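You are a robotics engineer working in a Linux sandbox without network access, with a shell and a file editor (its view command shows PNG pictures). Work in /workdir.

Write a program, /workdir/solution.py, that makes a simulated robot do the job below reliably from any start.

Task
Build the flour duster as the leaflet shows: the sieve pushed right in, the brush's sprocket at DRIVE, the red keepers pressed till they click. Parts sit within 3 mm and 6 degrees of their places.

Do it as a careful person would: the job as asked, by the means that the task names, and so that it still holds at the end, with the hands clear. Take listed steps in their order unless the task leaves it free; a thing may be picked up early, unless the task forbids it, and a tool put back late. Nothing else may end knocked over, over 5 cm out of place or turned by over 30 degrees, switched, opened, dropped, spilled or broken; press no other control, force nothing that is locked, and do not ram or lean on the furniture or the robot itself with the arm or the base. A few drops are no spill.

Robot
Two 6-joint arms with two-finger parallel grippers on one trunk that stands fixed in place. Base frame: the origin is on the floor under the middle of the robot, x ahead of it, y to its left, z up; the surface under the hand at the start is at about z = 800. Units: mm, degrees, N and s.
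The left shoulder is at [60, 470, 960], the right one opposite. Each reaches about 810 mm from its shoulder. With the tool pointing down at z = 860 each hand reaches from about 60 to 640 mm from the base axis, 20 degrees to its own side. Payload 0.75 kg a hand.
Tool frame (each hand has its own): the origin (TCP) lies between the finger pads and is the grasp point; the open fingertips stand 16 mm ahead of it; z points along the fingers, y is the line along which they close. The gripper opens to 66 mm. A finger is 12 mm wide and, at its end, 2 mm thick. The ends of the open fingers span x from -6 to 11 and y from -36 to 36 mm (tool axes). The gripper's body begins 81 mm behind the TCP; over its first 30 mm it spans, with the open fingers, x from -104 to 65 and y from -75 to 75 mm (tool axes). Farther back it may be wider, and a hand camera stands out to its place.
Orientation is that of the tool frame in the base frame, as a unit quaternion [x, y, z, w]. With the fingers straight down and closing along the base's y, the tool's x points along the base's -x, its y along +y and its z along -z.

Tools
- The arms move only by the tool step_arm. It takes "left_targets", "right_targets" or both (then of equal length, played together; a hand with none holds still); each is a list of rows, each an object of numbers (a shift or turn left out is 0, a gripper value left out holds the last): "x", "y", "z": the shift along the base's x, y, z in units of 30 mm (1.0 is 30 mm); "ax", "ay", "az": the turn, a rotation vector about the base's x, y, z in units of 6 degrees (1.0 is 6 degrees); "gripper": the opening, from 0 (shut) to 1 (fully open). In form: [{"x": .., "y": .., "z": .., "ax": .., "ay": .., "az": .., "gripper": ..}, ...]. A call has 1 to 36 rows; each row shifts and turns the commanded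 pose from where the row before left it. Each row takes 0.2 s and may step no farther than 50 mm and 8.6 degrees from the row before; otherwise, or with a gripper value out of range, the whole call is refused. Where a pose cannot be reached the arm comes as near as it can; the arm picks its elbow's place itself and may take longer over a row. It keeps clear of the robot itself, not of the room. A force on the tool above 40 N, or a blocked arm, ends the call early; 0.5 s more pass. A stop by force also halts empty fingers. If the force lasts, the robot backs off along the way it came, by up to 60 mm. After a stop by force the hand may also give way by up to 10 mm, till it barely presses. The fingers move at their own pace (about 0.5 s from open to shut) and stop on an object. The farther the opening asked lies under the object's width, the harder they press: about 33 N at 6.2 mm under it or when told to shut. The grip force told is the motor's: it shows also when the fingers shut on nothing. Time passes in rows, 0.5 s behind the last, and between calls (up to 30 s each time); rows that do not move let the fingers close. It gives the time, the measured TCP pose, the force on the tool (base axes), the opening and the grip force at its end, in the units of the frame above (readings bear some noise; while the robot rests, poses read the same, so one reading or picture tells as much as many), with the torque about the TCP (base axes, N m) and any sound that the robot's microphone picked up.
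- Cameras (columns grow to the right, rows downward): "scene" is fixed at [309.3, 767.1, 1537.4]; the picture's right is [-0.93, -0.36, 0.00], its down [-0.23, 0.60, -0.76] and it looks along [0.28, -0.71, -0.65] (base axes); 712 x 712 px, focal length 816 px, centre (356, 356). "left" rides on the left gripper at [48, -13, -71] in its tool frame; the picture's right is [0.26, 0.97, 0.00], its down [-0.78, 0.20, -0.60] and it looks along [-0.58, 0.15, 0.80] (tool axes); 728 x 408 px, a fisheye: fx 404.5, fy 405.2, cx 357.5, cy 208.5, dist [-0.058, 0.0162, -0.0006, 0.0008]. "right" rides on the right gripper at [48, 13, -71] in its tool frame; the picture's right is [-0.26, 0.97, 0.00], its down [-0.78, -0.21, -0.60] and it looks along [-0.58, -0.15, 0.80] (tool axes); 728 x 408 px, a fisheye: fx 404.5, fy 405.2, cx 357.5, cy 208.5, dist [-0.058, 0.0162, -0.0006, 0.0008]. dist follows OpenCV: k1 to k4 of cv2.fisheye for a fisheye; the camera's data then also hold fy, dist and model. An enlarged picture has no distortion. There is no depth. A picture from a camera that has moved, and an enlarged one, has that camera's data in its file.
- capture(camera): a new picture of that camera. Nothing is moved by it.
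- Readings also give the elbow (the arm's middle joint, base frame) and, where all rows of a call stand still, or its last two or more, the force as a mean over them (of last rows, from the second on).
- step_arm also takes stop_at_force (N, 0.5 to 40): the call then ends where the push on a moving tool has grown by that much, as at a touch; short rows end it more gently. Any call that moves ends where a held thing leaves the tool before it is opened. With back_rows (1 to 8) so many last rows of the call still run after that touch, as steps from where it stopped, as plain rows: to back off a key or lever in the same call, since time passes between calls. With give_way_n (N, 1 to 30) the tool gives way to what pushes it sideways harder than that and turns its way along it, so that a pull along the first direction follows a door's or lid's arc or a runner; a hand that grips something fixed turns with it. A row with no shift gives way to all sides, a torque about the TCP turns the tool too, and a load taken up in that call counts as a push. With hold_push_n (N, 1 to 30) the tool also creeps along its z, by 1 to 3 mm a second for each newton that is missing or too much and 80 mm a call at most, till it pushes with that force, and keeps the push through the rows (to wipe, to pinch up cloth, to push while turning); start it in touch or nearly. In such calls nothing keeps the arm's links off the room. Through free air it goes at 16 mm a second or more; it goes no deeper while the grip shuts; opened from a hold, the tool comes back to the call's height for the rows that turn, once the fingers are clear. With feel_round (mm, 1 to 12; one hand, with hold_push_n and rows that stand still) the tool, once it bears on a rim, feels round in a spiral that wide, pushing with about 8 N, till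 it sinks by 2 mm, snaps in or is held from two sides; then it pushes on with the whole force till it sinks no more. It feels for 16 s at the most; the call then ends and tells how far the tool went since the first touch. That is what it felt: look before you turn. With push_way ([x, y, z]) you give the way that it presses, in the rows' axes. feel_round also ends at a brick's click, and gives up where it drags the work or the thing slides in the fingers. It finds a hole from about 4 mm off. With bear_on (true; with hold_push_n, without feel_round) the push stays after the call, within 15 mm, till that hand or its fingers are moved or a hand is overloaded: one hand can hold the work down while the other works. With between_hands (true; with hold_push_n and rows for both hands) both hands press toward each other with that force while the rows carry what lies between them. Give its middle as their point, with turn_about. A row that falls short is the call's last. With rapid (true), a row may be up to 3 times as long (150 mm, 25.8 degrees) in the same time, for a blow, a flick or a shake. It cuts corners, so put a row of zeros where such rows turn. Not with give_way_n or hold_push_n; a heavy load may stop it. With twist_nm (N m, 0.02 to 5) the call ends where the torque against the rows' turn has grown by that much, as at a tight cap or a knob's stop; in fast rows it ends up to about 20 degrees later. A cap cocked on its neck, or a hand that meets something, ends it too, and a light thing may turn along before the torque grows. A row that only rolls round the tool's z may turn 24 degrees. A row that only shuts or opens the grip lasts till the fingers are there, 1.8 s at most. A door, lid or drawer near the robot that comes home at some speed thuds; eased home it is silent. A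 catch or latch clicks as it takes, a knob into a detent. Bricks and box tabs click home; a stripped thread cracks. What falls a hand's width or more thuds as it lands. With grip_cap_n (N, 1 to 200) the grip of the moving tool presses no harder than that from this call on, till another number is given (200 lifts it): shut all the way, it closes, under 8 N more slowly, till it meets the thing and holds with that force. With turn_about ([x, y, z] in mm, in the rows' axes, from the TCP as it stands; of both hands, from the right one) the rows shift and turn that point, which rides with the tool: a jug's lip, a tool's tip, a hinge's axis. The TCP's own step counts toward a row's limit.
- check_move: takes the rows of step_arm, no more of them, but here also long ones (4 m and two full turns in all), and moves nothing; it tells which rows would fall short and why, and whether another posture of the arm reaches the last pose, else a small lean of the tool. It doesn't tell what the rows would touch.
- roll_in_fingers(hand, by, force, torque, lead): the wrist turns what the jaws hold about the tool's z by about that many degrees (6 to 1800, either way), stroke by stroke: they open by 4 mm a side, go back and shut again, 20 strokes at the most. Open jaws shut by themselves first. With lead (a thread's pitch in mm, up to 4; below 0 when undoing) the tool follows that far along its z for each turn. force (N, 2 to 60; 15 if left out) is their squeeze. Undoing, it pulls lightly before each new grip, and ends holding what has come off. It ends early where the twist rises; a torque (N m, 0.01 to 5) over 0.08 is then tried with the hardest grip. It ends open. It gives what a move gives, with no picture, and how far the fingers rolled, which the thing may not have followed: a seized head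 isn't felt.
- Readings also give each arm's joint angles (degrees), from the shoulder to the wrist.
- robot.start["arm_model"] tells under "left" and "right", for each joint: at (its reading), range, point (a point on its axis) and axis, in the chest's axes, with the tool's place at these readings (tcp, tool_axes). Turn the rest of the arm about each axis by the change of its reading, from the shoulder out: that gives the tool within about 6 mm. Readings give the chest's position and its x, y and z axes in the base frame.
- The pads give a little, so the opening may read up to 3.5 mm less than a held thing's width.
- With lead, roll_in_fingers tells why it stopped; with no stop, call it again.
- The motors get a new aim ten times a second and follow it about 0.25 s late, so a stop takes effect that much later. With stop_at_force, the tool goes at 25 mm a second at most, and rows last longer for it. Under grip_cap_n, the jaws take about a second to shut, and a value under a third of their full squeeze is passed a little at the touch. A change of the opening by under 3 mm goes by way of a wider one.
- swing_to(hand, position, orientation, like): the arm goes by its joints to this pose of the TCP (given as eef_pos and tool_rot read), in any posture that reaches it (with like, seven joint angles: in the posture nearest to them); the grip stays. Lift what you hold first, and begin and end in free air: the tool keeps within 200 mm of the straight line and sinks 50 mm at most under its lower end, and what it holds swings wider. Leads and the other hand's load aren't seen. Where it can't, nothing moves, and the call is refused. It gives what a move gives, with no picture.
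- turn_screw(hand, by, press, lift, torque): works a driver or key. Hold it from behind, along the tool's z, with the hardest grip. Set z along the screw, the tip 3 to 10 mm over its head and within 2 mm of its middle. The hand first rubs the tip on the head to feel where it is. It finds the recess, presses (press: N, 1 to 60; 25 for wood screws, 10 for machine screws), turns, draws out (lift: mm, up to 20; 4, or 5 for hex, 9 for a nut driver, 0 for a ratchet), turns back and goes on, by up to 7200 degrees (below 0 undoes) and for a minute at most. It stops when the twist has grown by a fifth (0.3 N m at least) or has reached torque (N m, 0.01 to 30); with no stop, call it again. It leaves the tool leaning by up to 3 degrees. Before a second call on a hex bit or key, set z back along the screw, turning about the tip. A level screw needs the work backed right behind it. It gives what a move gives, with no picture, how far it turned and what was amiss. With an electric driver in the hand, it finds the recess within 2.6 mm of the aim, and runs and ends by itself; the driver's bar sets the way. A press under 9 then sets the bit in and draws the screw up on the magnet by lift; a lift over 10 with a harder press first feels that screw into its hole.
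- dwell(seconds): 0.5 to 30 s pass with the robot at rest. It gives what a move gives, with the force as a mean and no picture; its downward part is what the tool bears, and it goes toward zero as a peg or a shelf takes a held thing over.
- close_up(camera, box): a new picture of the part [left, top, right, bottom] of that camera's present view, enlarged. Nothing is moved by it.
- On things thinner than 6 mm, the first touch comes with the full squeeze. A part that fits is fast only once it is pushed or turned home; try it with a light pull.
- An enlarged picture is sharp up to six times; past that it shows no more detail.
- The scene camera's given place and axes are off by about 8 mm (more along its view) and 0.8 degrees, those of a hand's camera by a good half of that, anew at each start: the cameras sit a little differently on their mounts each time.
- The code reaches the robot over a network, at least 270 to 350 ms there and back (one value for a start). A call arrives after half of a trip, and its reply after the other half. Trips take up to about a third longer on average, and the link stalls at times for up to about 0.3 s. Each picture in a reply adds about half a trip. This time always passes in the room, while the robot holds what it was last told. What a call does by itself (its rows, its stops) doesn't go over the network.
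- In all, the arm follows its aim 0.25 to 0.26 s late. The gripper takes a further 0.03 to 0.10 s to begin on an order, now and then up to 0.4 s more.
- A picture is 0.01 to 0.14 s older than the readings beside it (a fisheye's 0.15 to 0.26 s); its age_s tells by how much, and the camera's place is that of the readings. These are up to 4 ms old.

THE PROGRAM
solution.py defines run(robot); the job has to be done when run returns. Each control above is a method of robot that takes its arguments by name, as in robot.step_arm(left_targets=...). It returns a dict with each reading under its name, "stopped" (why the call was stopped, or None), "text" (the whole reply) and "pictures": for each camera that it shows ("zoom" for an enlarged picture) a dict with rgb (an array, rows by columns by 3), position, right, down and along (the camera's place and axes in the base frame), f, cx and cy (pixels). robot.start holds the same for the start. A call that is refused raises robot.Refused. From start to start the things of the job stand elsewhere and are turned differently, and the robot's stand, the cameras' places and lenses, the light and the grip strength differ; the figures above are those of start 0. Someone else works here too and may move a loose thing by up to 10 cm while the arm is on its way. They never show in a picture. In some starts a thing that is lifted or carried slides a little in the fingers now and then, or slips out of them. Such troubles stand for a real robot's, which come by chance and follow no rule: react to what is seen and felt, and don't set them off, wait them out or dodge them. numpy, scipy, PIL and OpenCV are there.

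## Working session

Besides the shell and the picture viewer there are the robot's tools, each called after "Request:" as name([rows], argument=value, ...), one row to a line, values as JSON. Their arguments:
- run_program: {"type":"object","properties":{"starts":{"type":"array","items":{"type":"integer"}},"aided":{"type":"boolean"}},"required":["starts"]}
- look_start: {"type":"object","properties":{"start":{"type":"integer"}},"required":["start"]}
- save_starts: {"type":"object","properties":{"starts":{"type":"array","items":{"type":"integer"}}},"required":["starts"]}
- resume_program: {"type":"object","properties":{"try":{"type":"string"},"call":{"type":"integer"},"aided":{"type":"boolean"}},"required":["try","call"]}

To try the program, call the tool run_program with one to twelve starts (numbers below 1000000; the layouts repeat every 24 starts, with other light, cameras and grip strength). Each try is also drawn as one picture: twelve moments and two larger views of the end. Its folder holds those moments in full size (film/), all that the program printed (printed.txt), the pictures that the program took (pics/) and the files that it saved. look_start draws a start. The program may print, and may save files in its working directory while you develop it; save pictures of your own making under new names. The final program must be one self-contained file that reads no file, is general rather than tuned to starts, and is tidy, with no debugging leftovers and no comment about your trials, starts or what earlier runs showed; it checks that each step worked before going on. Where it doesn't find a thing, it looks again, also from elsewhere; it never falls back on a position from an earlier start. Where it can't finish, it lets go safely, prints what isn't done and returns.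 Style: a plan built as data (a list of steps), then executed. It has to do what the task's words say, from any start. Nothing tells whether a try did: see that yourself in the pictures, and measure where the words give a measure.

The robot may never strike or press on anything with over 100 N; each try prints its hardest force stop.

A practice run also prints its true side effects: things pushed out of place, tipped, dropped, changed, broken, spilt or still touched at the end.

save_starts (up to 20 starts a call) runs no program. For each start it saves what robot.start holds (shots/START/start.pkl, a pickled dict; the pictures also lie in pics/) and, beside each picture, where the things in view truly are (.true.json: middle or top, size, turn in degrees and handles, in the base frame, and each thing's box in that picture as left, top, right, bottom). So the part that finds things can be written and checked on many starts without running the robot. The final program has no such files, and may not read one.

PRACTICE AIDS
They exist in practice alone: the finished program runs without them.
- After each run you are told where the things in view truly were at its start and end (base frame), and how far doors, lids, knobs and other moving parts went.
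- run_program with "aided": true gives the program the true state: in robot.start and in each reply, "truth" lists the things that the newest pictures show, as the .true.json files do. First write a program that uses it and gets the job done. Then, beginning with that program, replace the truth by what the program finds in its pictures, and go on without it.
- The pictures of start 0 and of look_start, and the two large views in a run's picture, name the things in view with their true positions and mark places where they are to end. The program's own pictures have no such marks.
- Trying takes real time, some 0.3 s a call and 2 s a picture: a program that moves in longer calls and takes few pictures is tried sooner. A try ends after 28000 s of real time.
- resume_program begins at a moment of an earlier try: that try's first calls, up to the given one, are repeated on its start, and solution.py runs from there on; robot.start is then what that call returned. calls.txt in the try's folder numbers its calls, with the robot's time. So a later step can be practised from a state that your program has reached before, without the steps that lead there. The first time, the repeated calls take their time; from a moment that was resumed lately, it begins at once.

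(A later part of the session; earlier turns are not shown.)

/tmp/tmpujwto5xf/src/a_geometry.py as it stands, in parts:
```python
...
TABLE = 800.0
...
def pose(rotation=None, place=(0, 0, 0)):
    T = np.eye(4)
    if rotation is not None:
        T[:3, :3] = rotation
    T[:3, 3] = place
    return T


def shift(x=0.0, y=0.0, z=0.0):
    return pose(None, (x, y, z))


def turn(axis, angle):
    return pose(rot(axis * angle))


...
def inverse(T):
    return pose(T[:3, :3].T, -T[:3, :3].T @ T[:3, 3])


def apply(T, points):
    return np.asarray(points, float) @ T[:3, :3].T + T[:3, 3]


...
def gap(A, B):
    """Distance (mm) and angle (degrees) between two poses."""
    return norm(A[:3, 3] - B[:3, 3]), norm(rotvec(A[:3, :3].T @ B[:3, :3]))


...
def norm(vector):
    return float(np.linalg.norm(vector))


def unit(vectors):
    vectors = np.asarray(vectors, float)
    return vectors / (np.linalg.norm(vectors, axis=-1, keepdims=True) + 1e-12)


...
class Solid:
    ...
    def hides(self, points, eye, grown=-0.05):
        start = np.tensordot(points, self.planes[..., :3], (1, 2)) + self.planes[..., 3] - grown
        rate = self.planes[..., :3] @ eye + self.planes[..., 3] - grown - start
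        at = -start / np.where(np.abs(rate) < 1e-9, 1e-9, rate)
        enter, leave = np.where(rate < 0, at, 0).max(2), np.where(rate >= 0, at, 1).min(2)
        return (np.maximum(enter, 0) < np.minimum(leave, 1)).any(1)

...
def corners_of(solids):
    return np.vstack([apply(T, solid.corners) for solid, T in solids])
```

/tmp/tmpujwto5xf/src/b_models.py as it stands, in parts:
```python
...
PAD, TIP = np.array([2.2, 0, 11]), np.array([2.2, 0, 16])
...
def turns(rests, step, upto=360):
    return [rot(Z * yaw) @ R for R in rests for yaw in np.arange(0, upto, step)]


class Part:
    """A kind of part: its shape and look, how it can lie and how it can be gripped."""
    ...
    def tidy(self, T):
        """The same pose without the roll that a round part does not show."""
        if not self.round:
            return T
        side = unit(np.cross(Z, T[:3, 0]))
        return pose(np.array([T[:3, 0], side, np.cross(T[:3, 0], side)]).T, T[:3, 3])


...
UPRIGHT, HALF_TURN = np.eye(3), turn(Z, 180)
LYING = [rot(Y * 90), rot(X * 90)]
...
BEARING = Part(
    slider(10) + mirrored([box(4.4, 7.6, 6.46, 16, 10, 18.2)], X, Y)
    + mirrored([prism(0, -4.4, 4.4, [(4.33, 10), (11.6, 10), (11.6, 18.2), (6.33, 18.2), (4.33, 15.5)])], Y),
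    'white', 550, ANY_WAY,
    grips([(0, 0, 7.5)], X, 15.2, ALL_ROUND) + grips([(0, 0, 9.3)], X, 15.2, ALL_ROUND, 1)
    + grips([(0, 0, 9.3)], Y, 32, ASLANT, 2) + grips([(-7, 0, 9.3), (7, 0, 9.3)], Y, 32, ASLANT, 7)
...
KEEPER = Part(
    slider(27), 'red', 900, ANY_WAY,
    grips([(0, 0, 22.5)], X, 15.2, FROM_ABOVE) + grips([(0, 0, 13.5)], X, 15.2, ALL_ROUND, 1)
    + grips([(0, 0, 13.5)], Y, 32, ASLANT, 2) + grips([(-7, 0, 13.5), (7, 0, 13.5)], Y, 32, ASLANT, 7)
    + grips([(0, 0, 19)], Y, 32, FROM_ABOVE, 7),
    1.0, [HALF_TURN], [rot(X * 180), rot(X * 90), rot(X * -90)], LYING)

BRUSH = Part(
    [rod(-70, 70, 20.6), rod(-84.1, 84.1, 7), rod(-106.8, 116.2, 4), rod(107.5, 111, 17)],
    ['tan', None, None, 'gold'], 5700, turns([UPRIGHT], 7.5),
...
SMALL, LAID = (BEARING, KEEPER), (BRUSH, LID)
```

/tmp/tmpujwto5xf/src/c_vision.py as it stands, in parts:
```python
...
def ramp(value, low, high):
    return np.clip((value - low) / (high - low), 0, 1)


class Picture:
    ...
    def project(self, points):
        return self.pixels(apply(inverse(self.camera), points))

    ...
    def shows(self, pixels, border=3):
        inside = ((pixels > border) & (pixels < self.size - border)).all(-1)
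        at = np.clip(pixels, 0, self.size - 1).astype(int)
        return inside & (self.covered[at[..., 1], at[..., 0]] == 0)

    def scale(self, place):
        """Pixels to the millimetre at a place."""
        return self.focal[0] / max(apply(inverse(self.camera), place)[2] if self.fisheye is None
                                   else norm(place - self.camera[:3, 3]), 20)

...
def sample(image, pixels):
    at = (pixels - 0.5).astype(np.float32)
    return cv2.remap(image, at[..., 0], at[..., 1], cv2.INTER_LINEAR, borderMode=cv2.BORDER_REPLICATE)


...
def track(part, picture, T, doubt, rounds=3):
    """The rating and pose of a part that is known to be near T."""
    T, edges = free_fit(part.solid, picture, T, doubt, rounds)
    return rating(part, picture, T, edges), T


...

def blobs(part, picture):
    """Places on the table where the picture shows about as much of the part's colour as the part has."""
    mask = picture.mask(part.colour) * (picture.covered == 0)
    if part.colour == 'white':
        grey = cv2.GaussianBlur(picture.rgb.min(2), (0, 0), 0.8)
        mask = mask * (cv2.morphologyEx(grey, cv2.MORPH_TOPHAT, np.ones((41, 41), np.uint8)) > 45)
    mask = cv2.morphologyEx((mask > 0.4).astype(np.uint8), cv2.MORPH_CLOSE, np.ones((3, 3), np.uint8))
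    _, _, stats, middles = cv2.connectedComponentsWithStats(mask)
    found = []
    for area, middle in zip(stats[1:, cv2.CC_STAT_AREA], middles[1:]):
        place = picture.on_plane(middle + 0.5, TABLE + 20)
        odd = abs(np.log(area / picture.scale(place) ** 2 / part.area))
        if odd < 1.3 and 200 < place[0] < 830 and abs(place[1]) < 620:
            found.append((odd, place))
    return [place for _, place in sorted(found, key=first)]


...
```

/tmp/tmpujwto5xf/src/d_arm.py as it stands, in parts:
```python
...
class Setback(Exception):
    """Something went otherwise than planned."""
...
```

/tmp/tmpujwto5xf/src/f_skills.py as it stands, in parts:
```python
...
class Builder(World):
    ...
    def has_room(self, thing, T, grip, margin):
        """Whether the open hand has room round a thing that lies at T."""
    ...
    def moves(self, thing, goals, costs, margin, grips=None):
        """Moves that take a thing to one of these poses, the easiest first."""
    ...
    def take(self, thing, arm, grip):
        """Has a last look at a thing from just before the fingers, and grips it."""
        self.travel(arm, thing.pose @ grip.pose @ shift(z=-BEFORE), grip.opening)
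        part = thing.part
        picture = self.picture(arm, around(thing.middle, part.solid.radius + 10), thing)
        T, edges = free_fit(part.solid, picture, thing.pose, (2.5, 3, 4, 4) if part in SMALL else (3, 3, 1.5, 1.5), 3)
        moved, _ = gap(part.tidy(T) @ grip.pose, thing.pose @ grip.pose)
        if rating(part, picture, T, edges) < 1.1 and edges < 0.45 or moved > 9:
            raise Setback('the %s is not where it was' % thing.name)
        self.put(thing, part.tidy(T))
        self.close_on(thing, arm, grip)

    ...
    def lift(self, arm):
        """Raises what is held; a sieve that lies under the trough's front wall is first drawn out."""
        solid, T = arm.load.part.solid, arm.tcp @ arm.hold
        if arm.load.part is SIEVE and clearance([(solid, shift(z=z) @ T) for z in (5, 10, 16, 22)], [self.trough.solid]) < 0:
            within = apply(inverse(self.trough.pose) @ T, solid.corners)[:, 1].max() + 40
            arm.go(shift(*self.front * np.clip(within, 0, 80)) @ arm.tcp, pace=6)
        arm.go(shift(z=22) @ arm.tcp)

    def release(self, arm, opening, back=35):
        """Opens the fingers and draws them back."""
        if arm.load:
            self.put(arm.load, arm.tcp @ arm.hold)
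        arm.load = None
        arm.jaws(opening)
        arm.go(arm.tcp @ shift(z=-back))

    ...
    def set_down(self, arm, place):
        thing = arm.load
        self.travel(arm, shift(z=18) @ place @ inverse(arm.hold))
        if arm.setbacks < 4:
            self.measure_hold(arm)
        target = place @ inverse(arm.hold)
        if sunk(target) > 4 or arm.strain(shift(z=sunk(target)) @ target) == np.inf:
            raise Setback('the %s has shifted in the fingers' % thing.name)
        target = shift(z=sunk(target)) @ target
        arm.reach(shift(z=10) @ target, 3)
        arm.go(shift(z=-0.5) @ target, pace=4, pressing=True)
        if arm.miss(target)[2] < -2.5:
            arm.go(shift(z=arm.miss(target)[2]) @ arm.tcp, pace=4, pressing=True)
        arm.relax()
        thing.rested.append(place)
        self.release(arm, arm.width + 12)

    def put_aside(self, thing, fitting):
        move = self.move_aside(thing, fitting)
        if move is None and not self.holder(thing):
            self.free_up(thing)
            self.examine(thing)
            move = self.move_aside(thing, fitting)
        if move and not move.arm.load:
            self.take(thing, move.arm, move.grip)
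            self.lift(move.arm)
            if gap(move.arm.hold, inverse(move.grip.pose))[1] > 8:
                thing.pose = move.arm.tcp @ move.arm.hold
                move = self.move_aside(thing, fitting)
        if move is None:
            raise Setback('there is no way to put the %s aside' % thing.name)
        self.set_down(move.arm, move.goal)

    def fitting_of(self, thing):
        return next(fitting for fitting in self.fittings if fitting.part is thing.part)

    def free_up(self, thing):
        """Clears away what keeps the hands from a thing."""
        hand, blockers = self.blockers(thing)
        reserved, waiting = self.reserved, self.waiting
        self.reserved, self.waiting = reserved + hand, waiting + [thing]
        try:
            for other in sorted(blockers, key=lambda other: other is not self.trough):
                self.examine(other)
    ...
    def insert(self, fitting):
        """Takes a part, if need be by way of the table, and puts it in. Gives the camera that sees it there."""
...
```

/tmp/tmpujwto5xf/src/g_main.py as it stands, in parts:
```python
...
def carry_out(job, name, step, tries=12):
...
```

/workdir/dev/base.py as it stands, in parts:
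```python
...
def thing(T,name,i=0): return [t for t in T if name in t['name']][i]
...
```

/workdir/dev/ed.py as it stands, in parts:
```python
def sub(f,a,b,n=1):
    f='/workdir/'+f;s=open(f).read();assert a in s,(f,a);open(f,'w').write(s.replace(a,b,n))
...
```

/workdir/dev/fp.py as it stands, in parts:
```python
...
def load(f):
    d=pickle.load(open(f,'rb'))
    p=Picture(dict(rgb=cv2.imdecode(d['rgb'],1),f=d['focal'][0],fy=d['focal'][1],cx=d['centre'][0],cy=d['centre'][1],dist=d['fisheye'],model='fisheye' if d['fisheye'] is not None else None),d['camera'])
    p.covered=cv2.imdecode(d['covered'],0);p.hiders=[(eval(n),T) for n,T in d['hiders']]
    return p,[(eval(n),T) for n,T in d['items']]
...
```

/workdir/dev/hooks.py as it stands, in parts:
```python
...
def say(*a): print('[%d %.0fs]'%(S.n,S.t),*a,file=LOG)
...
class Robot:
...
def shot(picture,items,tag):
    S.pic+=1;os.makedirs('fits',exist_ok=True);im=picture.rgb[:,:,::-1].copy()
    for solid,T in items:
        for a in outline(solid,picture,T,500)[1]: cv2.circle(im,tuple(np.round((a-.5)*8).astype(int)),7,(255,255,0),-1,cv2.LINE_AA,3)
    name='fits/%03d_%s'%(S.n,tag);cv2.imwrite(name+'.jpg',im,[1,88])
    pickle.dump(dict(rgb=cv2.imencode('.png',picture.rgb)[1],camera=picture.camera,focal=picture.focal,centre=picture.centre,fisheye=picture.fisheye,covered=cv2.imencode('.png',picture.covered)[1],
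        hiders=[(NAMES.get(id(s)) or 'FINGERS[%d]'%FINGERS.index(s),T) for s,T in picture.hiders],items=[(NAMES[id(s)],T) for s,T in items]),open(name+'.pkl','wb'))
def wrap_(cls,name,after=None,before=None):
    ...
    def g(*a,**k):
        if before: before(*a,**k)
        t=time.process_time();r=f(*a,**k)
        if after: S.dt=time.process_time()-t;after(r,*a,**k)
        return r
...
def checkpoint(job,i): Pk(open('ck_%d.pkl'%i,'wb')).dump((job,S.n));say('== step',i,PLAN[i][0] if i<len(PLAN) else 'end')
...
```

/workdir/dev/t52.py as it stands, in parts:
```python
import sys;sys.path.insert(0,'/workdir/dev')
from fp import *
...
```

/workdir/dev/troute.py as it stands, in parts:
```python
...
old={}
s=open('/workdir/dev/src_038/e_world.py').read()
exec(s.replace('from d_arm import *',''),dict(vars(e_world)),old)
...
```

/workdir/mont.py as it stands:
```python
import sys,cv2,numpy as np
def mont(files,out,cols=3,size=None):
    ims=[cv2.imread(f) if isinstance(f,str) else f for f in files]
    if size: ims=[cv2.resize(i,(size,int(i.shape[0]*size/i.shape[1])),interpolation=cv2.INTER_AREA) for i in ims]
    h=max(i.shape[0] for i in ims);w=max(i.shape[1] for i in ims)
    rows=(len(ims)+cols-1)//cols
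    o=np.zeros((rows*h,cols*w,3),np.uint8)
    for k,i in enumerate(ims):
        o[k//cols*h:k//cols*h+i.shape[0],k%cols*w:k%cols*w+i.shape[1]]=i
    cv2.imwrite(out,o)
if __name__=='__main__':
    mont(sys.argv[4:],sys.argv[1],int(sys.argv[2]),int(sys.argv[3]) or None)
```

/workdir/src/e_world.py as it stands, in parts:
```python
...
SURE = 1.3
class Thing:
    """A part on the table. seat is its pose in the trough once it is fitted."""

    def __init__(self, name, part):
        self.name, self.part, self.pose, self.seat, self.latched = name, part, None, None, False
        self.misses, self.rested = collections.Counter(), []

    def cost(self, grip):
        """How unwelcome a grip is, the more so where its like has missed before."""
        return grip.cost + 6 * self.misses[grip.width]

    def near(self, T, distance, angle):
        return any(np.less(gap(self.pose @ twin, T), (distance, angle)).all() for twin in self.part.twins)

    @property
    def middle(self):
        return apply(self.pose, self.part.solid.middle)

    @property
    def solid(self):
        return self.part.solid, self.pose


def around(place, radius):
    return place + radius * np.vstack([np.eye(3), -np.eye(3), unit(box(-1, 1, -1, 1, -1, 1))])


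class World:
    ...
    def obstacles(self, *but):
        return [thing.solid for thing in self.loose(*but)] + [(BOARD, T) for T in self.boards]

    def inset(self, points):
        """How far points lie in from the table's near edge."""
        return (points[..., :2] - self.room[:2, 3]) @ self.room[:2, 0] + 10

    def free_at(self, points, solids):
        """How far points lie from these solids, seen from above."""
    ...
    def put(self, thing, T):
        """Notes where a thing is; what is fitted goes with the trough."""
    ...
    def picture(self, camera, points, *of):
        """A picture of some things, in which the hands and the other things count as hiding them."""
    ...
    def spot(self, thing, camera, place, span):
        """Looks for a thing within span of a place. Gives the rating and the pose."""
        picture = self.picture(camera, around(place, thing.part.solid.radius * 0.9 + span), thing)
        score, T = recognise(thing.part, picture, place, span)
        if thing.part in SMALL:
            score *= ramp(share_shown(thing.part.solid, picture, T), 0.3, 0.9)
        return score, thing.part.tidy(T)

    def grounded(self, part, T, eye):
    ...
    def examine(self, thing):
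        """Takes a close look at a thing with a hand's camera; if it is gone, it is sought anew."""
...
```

```bash
cd /workdir; cat dev/ed.py; cat > /tmp/e.py <<'E'
import sys;sys.path.insert(0,'/workdir/dev')
from ed import *
sub('b_models.py',"""BRUSH = Part(
""","""KEEPER_OVER = KEEPER.lookalikes[0]

BRUSH = Part(
""")
sub('c_vision.py','''def blobs(part, picture):''','''def chamfers(picture, T):
    """How well the picture bears out the chamfers at the foot of a keeper: from -0.45 to 0.45 for each corner of
    its flanges that stands out against the background."""
    eye, (r, g, b) = picture.camera[:3, 3], cv2.split(picture.rgb.astype(np.float32))
    redness, total = cv2.GaussianBlur(r - np.maximum(g, b), (0, 0), 0.8), 0.0
    for side, y in itertools.product((1, -1), (16, -16)):
        lines = apply(T, [[(side * x, y, z) for z in np.arange(-1.45, 2.5, 0.1)] for x in (4.95, 6.6)])
        pixels, marks = picture.project(lines), lines[:, [10, 17, -1]].reshape(-1, 3)
        behind = (marks + 60 * unit(marks - eye))[[0, 1, 3]]
        hidden = any(solid.hides(apply(inverse(S), points), apply(inverse(S), eye), grown).any()
                     for solid, S, points, grown in [(KEEPER.solid, T, behind, -0.05)]
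                     + [(*hider, marks, 0.5) for hider in picture.hiders])
        tones = sample(redness, pixels)
        full = tones[:, -6:].mean()
        if not hidden and picture.shows(pixels).all() and full > 25 and norm(pixels[0, 0] - pixels[0, -1]) > 8:
            filled = ramp(tones / full, 0.35, 0.65)
            if filled[:, 0].max() < 0.3 and filled[:, -1].min() > 0.7:
                total += np.clip(0.1 * (filled[1] - filled[0]).sum(), 0, 0.9) - 0.45
    return total


def blobs(part, picture):''')
sub('e_world.py','''        self.misses, self.rested = collections.Counter(), []
''','''        self.misses, self.rested, self.footing = collections.Counter(), [], 0.0
''')
sub('e_world.py','''    @property
    def middle(self):''','''    def way_up(self, picture, T):
        """The same pose, but a keeper's foot at the end that this picture and the earlier ones speak for."""
        if self.part is not KEEPER:
            return T
        same = self.pose is not None and norm(apply(T, KEEPER.solid.middle) - self.middle) < 30
        votes = chamfers(picture, T) - chamfers(picture, T @ KEEPER_OVER)
        votes += self.footing * T[:3, 2] @ self.pose[:3, 2] if same else 0
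        self.footing = min(abs(votes), 1.2)
        return T if votes > -0.1 else T @ KEEPER_OVER

    @property
    def middle(self):''')
E
python /tmp/e.py; cat > dev/t54.py <<'E'
import sys;sys.path.insert(0,'/workdir/dev')
from fp import *
import time
K=pickle.load(open('/workdir/dev/K.pkl','rb'))
r=[]
for f,run,n,tag,l,tilt in K:
    if 'scene' not in l: continue
    p,items=load(f);T=items[0][1];t=time.time()
    r.append((round(chamfers(p,T)-chamfers(p,T@KEEPER_OVER),2),run,n,tilt,round(p.scale(T[:3,3]),1),round(time.time()-t,2)))
r.sort();print(r[:14]);print(np.percentile([a[0] for a in r],[5,25,50,75,95]))
E
python dev/t54.py; sed -n 172,192p runs/043_start124/calls.txt | cut -c1-220
```

```text
def sub(f,a,b,n=1):
    f='/workdir/'+f;s=open(f).read();assert a in s,(f,a);open(f,'w').write(s.replace(a,b,n))
def between(f,a,b,new):
    f='/workdir/'+f;s=open(f).read();i=s.index(a);j=s.index(b,i) if b else len(s);open(f,'w').write(s[:i]+new+s[j:])
172 433.1 s close_up
173 435.2 s step_arm
174 437.0 s step_arm
175 438.2 s step_arm
176 439.6 s step_arm
177 441.4 s step_arm
178 442.9 s step_arm
179 448.5 s step_arm
180 448.9 s close_up
181 451.6 s step_arm
182 453.3 s step_arm
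183 454.6 s step_arm
184 455.8 s step_arm
185 457.5 s step_arm
186 461.5 s step_arm
187 461.8 s close_up
188 467.5 s step_arm
189 467.8 s close_up
190 475.1 s step_arm
191 475.5 s capture
192 478.4 s close_upTraceback (most recent call last):
  File "/tmp/e.py", line 3, in <module>
    sub('b_models.py',"""BRUSH = Part(
    ~~~^^^^^^^^^^^^^^^^^^^^^^^^^^^^^^^
    ""","""KEEPER_OVER = KEEPER.lookalikes[0]
    ^^^^^^^^^^^^^^^^^^^^^^^^^^^^^^^^^^^^^^^^^
    
    
    BRUSH = Part(
    ^^^^^^^^^^^^^
    """)
    ^^^^
  File "/workdir/dev/ed.py", line 2, in sub
    f='/workdir/'+f;s=open(f).read();assert a in s,(f,a);open(f,'w').write(s.replace(a,b,n))
                      ~~~~^^^
FileNotFoundError: [Errno 2] No such file or directory: '/workdir/b_models.py'
Traceback (most recent call last):
  File "/workdir/dev/t54.py", line 9, in <module>
    r.append((round(chamfers(p,T)-chamfers(p,T@KEEPER_OVER),2),run,n,tilt,round(p.scale(T[:3,3]),1),round(time.time()-t,2)))
                    ^^^^^^^^
NameError: name 'chamfers' is not defined
```

```bash
cd /workdir; sed -i "s#sub('b_models#sub('src/b_models#;s#sub('c_vision#sub('src/c_vision#;s#sub('e_world#sub('src/e_world#" /tmp/e.py; cat >> /tmp/e.py <<'E'
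sub('src/e_world.py','''        return score, thing.part.tidy(T)
''','''        return score, thing.way_up(picture, thing.part.tidy(T))
''')
sub('src/f_skills.py','''        self.put(thing, part.tidy(T))
        self.close_on''','''        self.put(thing, thing.way_up(picture, part.tidy(T)))
        if thing.pose[:3, 2] @ T[:3, 2] < 0:
            raise Setback('the %s is the other way up' % thing.name)
        self.close_on''')
E
python /tmp/e.py; python dev/t54.py; ls runs/043_start124/pics | grep -v json | sed -n 28,50p
```

```text
[(np.float32(-1.11), '025_start5', 33, 90, np.float64(3.3), 0.02), (np.float32(-1.11), '033_start29', 34, 90, np.float64(3.8), 0.03), (np.float32(-1.01), '028_start5', 33, 90, np.float64(3.3), 0.02), (np.float32(-0.45), '014_start2', 33, 0, np.float64(3.3), 0.02), (np.float32(-0.45), '028_start2', 33, 0, np.float64(3.3), 0.02), (np.float32(-0.45), '044_start125', 34, 90, np.float64(3.6), 0.02), (np.float32(-0.36), '028_start15', 54, 90, np.float64(4.5), 0.01), (np.float32(-0.35), '025_start15', 33, 90, np.float64(4.5), 0.03), (0.0, '014_start10', 34, 0, np.float64(4.8), 0.03), (0.0, '025_start1', 34, 0, np.float64(4.4), 0.04), (0.0, '025_start10', 33, 0, np.float64(4.8), 0.02), (0.0, '025_start16', 58, 0, np.float64(3.7), 0.02), (0.0, '025_start19', 33, 0, np.float64(4.5), 0.02), (0.0, '025_start22', 34, 0, np.float64(4.3), 0.02)]
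[-0.17  0.    0.97  1.31  1.55]
056_zoom.png
065_zoom.png
075_zoom.png
077_right.png
088_right.png
096_right.png
113_zoom.png
115_right.png
130_zoom.png
132_right.png
145_zoom.png
149_zoom.png
151_zoom.png
163_zoom.png
168_zoom.png
173_zoom.png
177_zoom.png
179_zoom.png
188_zoom.png
200_zoom.png
202_zoom.png
205_zoom.png
213_zoom.png
```

```bash
cd /workdir; ls runs/043_start124/pics | grep -v json | sed -n 48,58p; python mont.py v/a.png 3 520 runs/043_start124/pics/{202,205,213,221,223,230}_*.png
```

```text
202_zoom.png
205_zoom.png
213_zoom.png
221_zoom.png
223_zoom.png
225_scene.png
226_zoom.png
227_zoom.png
228_zoom.png
230_left.png
231_zoom.png
```

View /workdir/v/a.png

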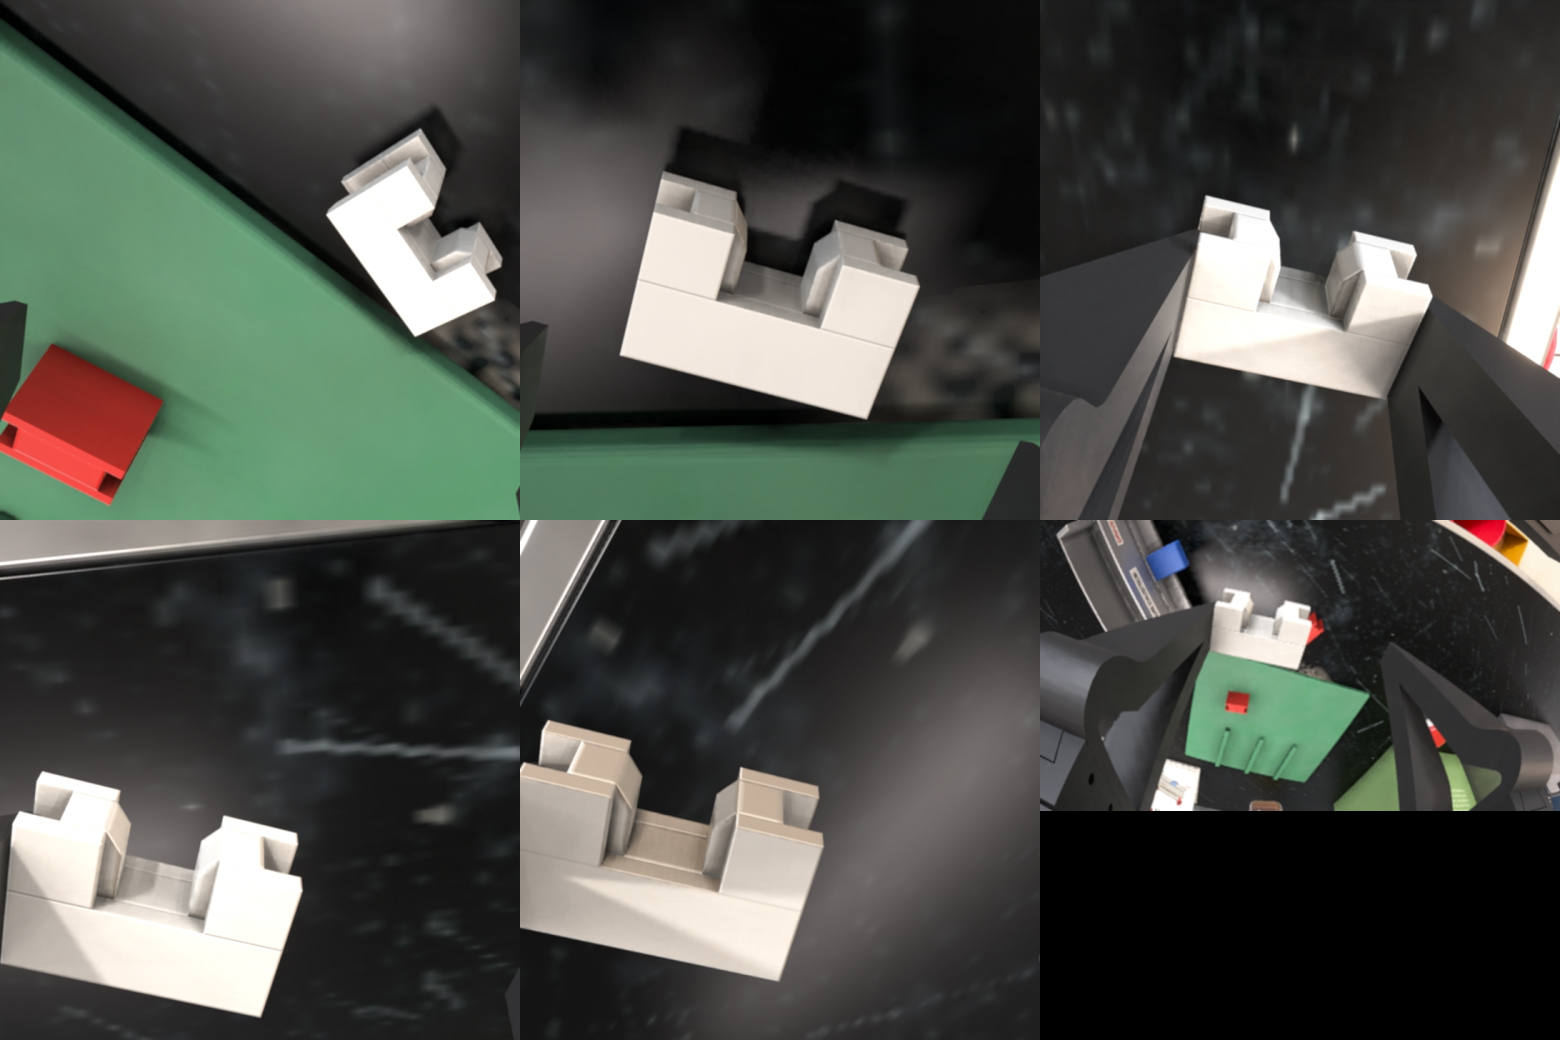

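```bash
cd /workdir; cat > solution.py <<'E'
import numpy as np,cv2
from scipy.spatial.transform import Rotation
def run(robot):
    s=robot.start;print({k:s[k] for k in s if k.startswith('left') and 'joint' not in k})
    R=Rotation.from_quat(s['left_tool_rot']).as_matrix();print(R.round(2))
    def pic(n):
        r=robot.capture(camera='left');cv2.imwrite('x_%s.png'%n,r['pictures']['left']['rgb'][:,:,::-1])
    def row(v=(0,0,0),a=(0,0,0)): return dict(zip(('x','y','z','ax','ay','az'),map(float,np.r_[np.array(v)/30,np.array(a)/6])))
    def go(rows,**k):
        r=robot.step_arm(left_targets=rows,**k);print(r['left_eef_pos'],r['left_width'],r['left_contact_force'],r['stopped'],r.get('heard'))
    pic(0)
    go([row(-R[:,2]*7)]*2);pic(1)
    go([{'gripper':1.0}]);pic(2)
    y=R[:,1]
    go([row(y*20),row(),row(-y*20),row()]*2,rapid=True);pic(3)
    go([row(a=R[:,2]*20),row(a=-R[:,2]*20)]*3,rapid=True);pic(4)
    go([{'gripper':0.0}]);pic(5)
    go([{'gripper':1.0}]);pic(6)
E
```

```text
(no output)
```

Request:
resume_program(try="043_start124", call=184)

```text
start 124: the program ran to its end; ended at 468 s after 13 calls; force stops 0; side effects: none; picture: runs/045_start124/film.png
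truly, at the start (base frame, mm): flour duster trough middle [655.0, -67.0, 844.0], turned -104.0 degrees; sieve drawer middle [742.0, 265.0, 824.0], turned -90.0 degrees; shaft bearing middle [567.0, 353.0, 816.0], turned -171.0 degrees; shaft bearing middle [502.0, 199.0, 816.0], turned -65.0 degrees; brush roller middle [512.0, -418.0, 833.0], turned -82.0 degrees; duster lid middle [507.0, -138.0, 816.0], turned -87.0 degrees; bearing keeper middle [428.0, 134.0, 813.0], turned -180.0 degrees; bearing keeper middle [575.0, 161.0, 821.0], turned -171.0 degrees; green parts board middle [640.0, 220.0, 808.0], turned -90.0 degrees
truly, at the end (base frame, mm): flour duster trough middle [442.0, -9.0, 844.0], turned -171.0 degrees; sieve drawer middle [752.0, 267.0, 824.0], turned -88.0 degrees; shaft bearing middle [570.0, 354.0, 815.0], turned 180.0 degrees; shaft bearing middle [513.0, 207.0, 817.0], turned -76.0 degrees; brush roller middle [512.0, -418.0, 833.0], turned -82.0 degrees; duster lid middle [373.0, -313.0, 816.0], turned -89.0 degrees; bearing keeper middle [431.0, 248.0, 813.0], turned -119.0 degrees; bearing keeper middle [575.0, 161.0, 821.0], turned -171.0 degrees; dial middle [540.0, 500.0, 848.0], turned to 0.0 degrees (shut 0.0, open 355.0); kitchen timer middle [540.0, 500.0, 817.0], turned -90.0 degrees; green parts board middle [640.0, 220.0, 808.0], turned -90.0 degrees
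truly, parts that move: dial turns from 0 (shut) to 355 (open) degrees: 0 at the start, 0 to 0 on the way, 0 at the end
{'left_eef_pos': [295.9, 357.9, 819.7], 'left_tool_rot': [-0.649, 0.76, 0.005, -0.031], 'left_contact_force': [-1.2, 0.2, -2.6], 'left_mean force': [2.0, -0.89, -2.19], 'left_torque': [-0.02, -0.21, -0.07], 'left_width': 42.0, 'left_grasp_force': 0.1, 'left_elbow': [136.5, 436.9, 1253.3]}
[[-0.16 -0.99 -0.05]
 [-0.99  0.16 -0.03]
 [ 0.04  0.05 -1.  ]]
[292.2, 358.6, 829.7] 42.0 [-0.8, -0.7, -5.5] None None
[293.3, 358.8, 831.0] 66.0 [2.3, -0.7, -3.7] None None
[294.8, 359.1, 835.4] 66.0 [-6.3, 1.5, 0.9] None None
[296.6, 358.3, 836.1] 66.0 [-1.4, 1.4, 0.8] None None
[296.9, 358.1, 836.2] 0.0 [-5.0, 1.6, 1.2] None None
[297.0, 358.0, 836.3] 66.4 [-2.7, 1.2, 0.2] None None
```

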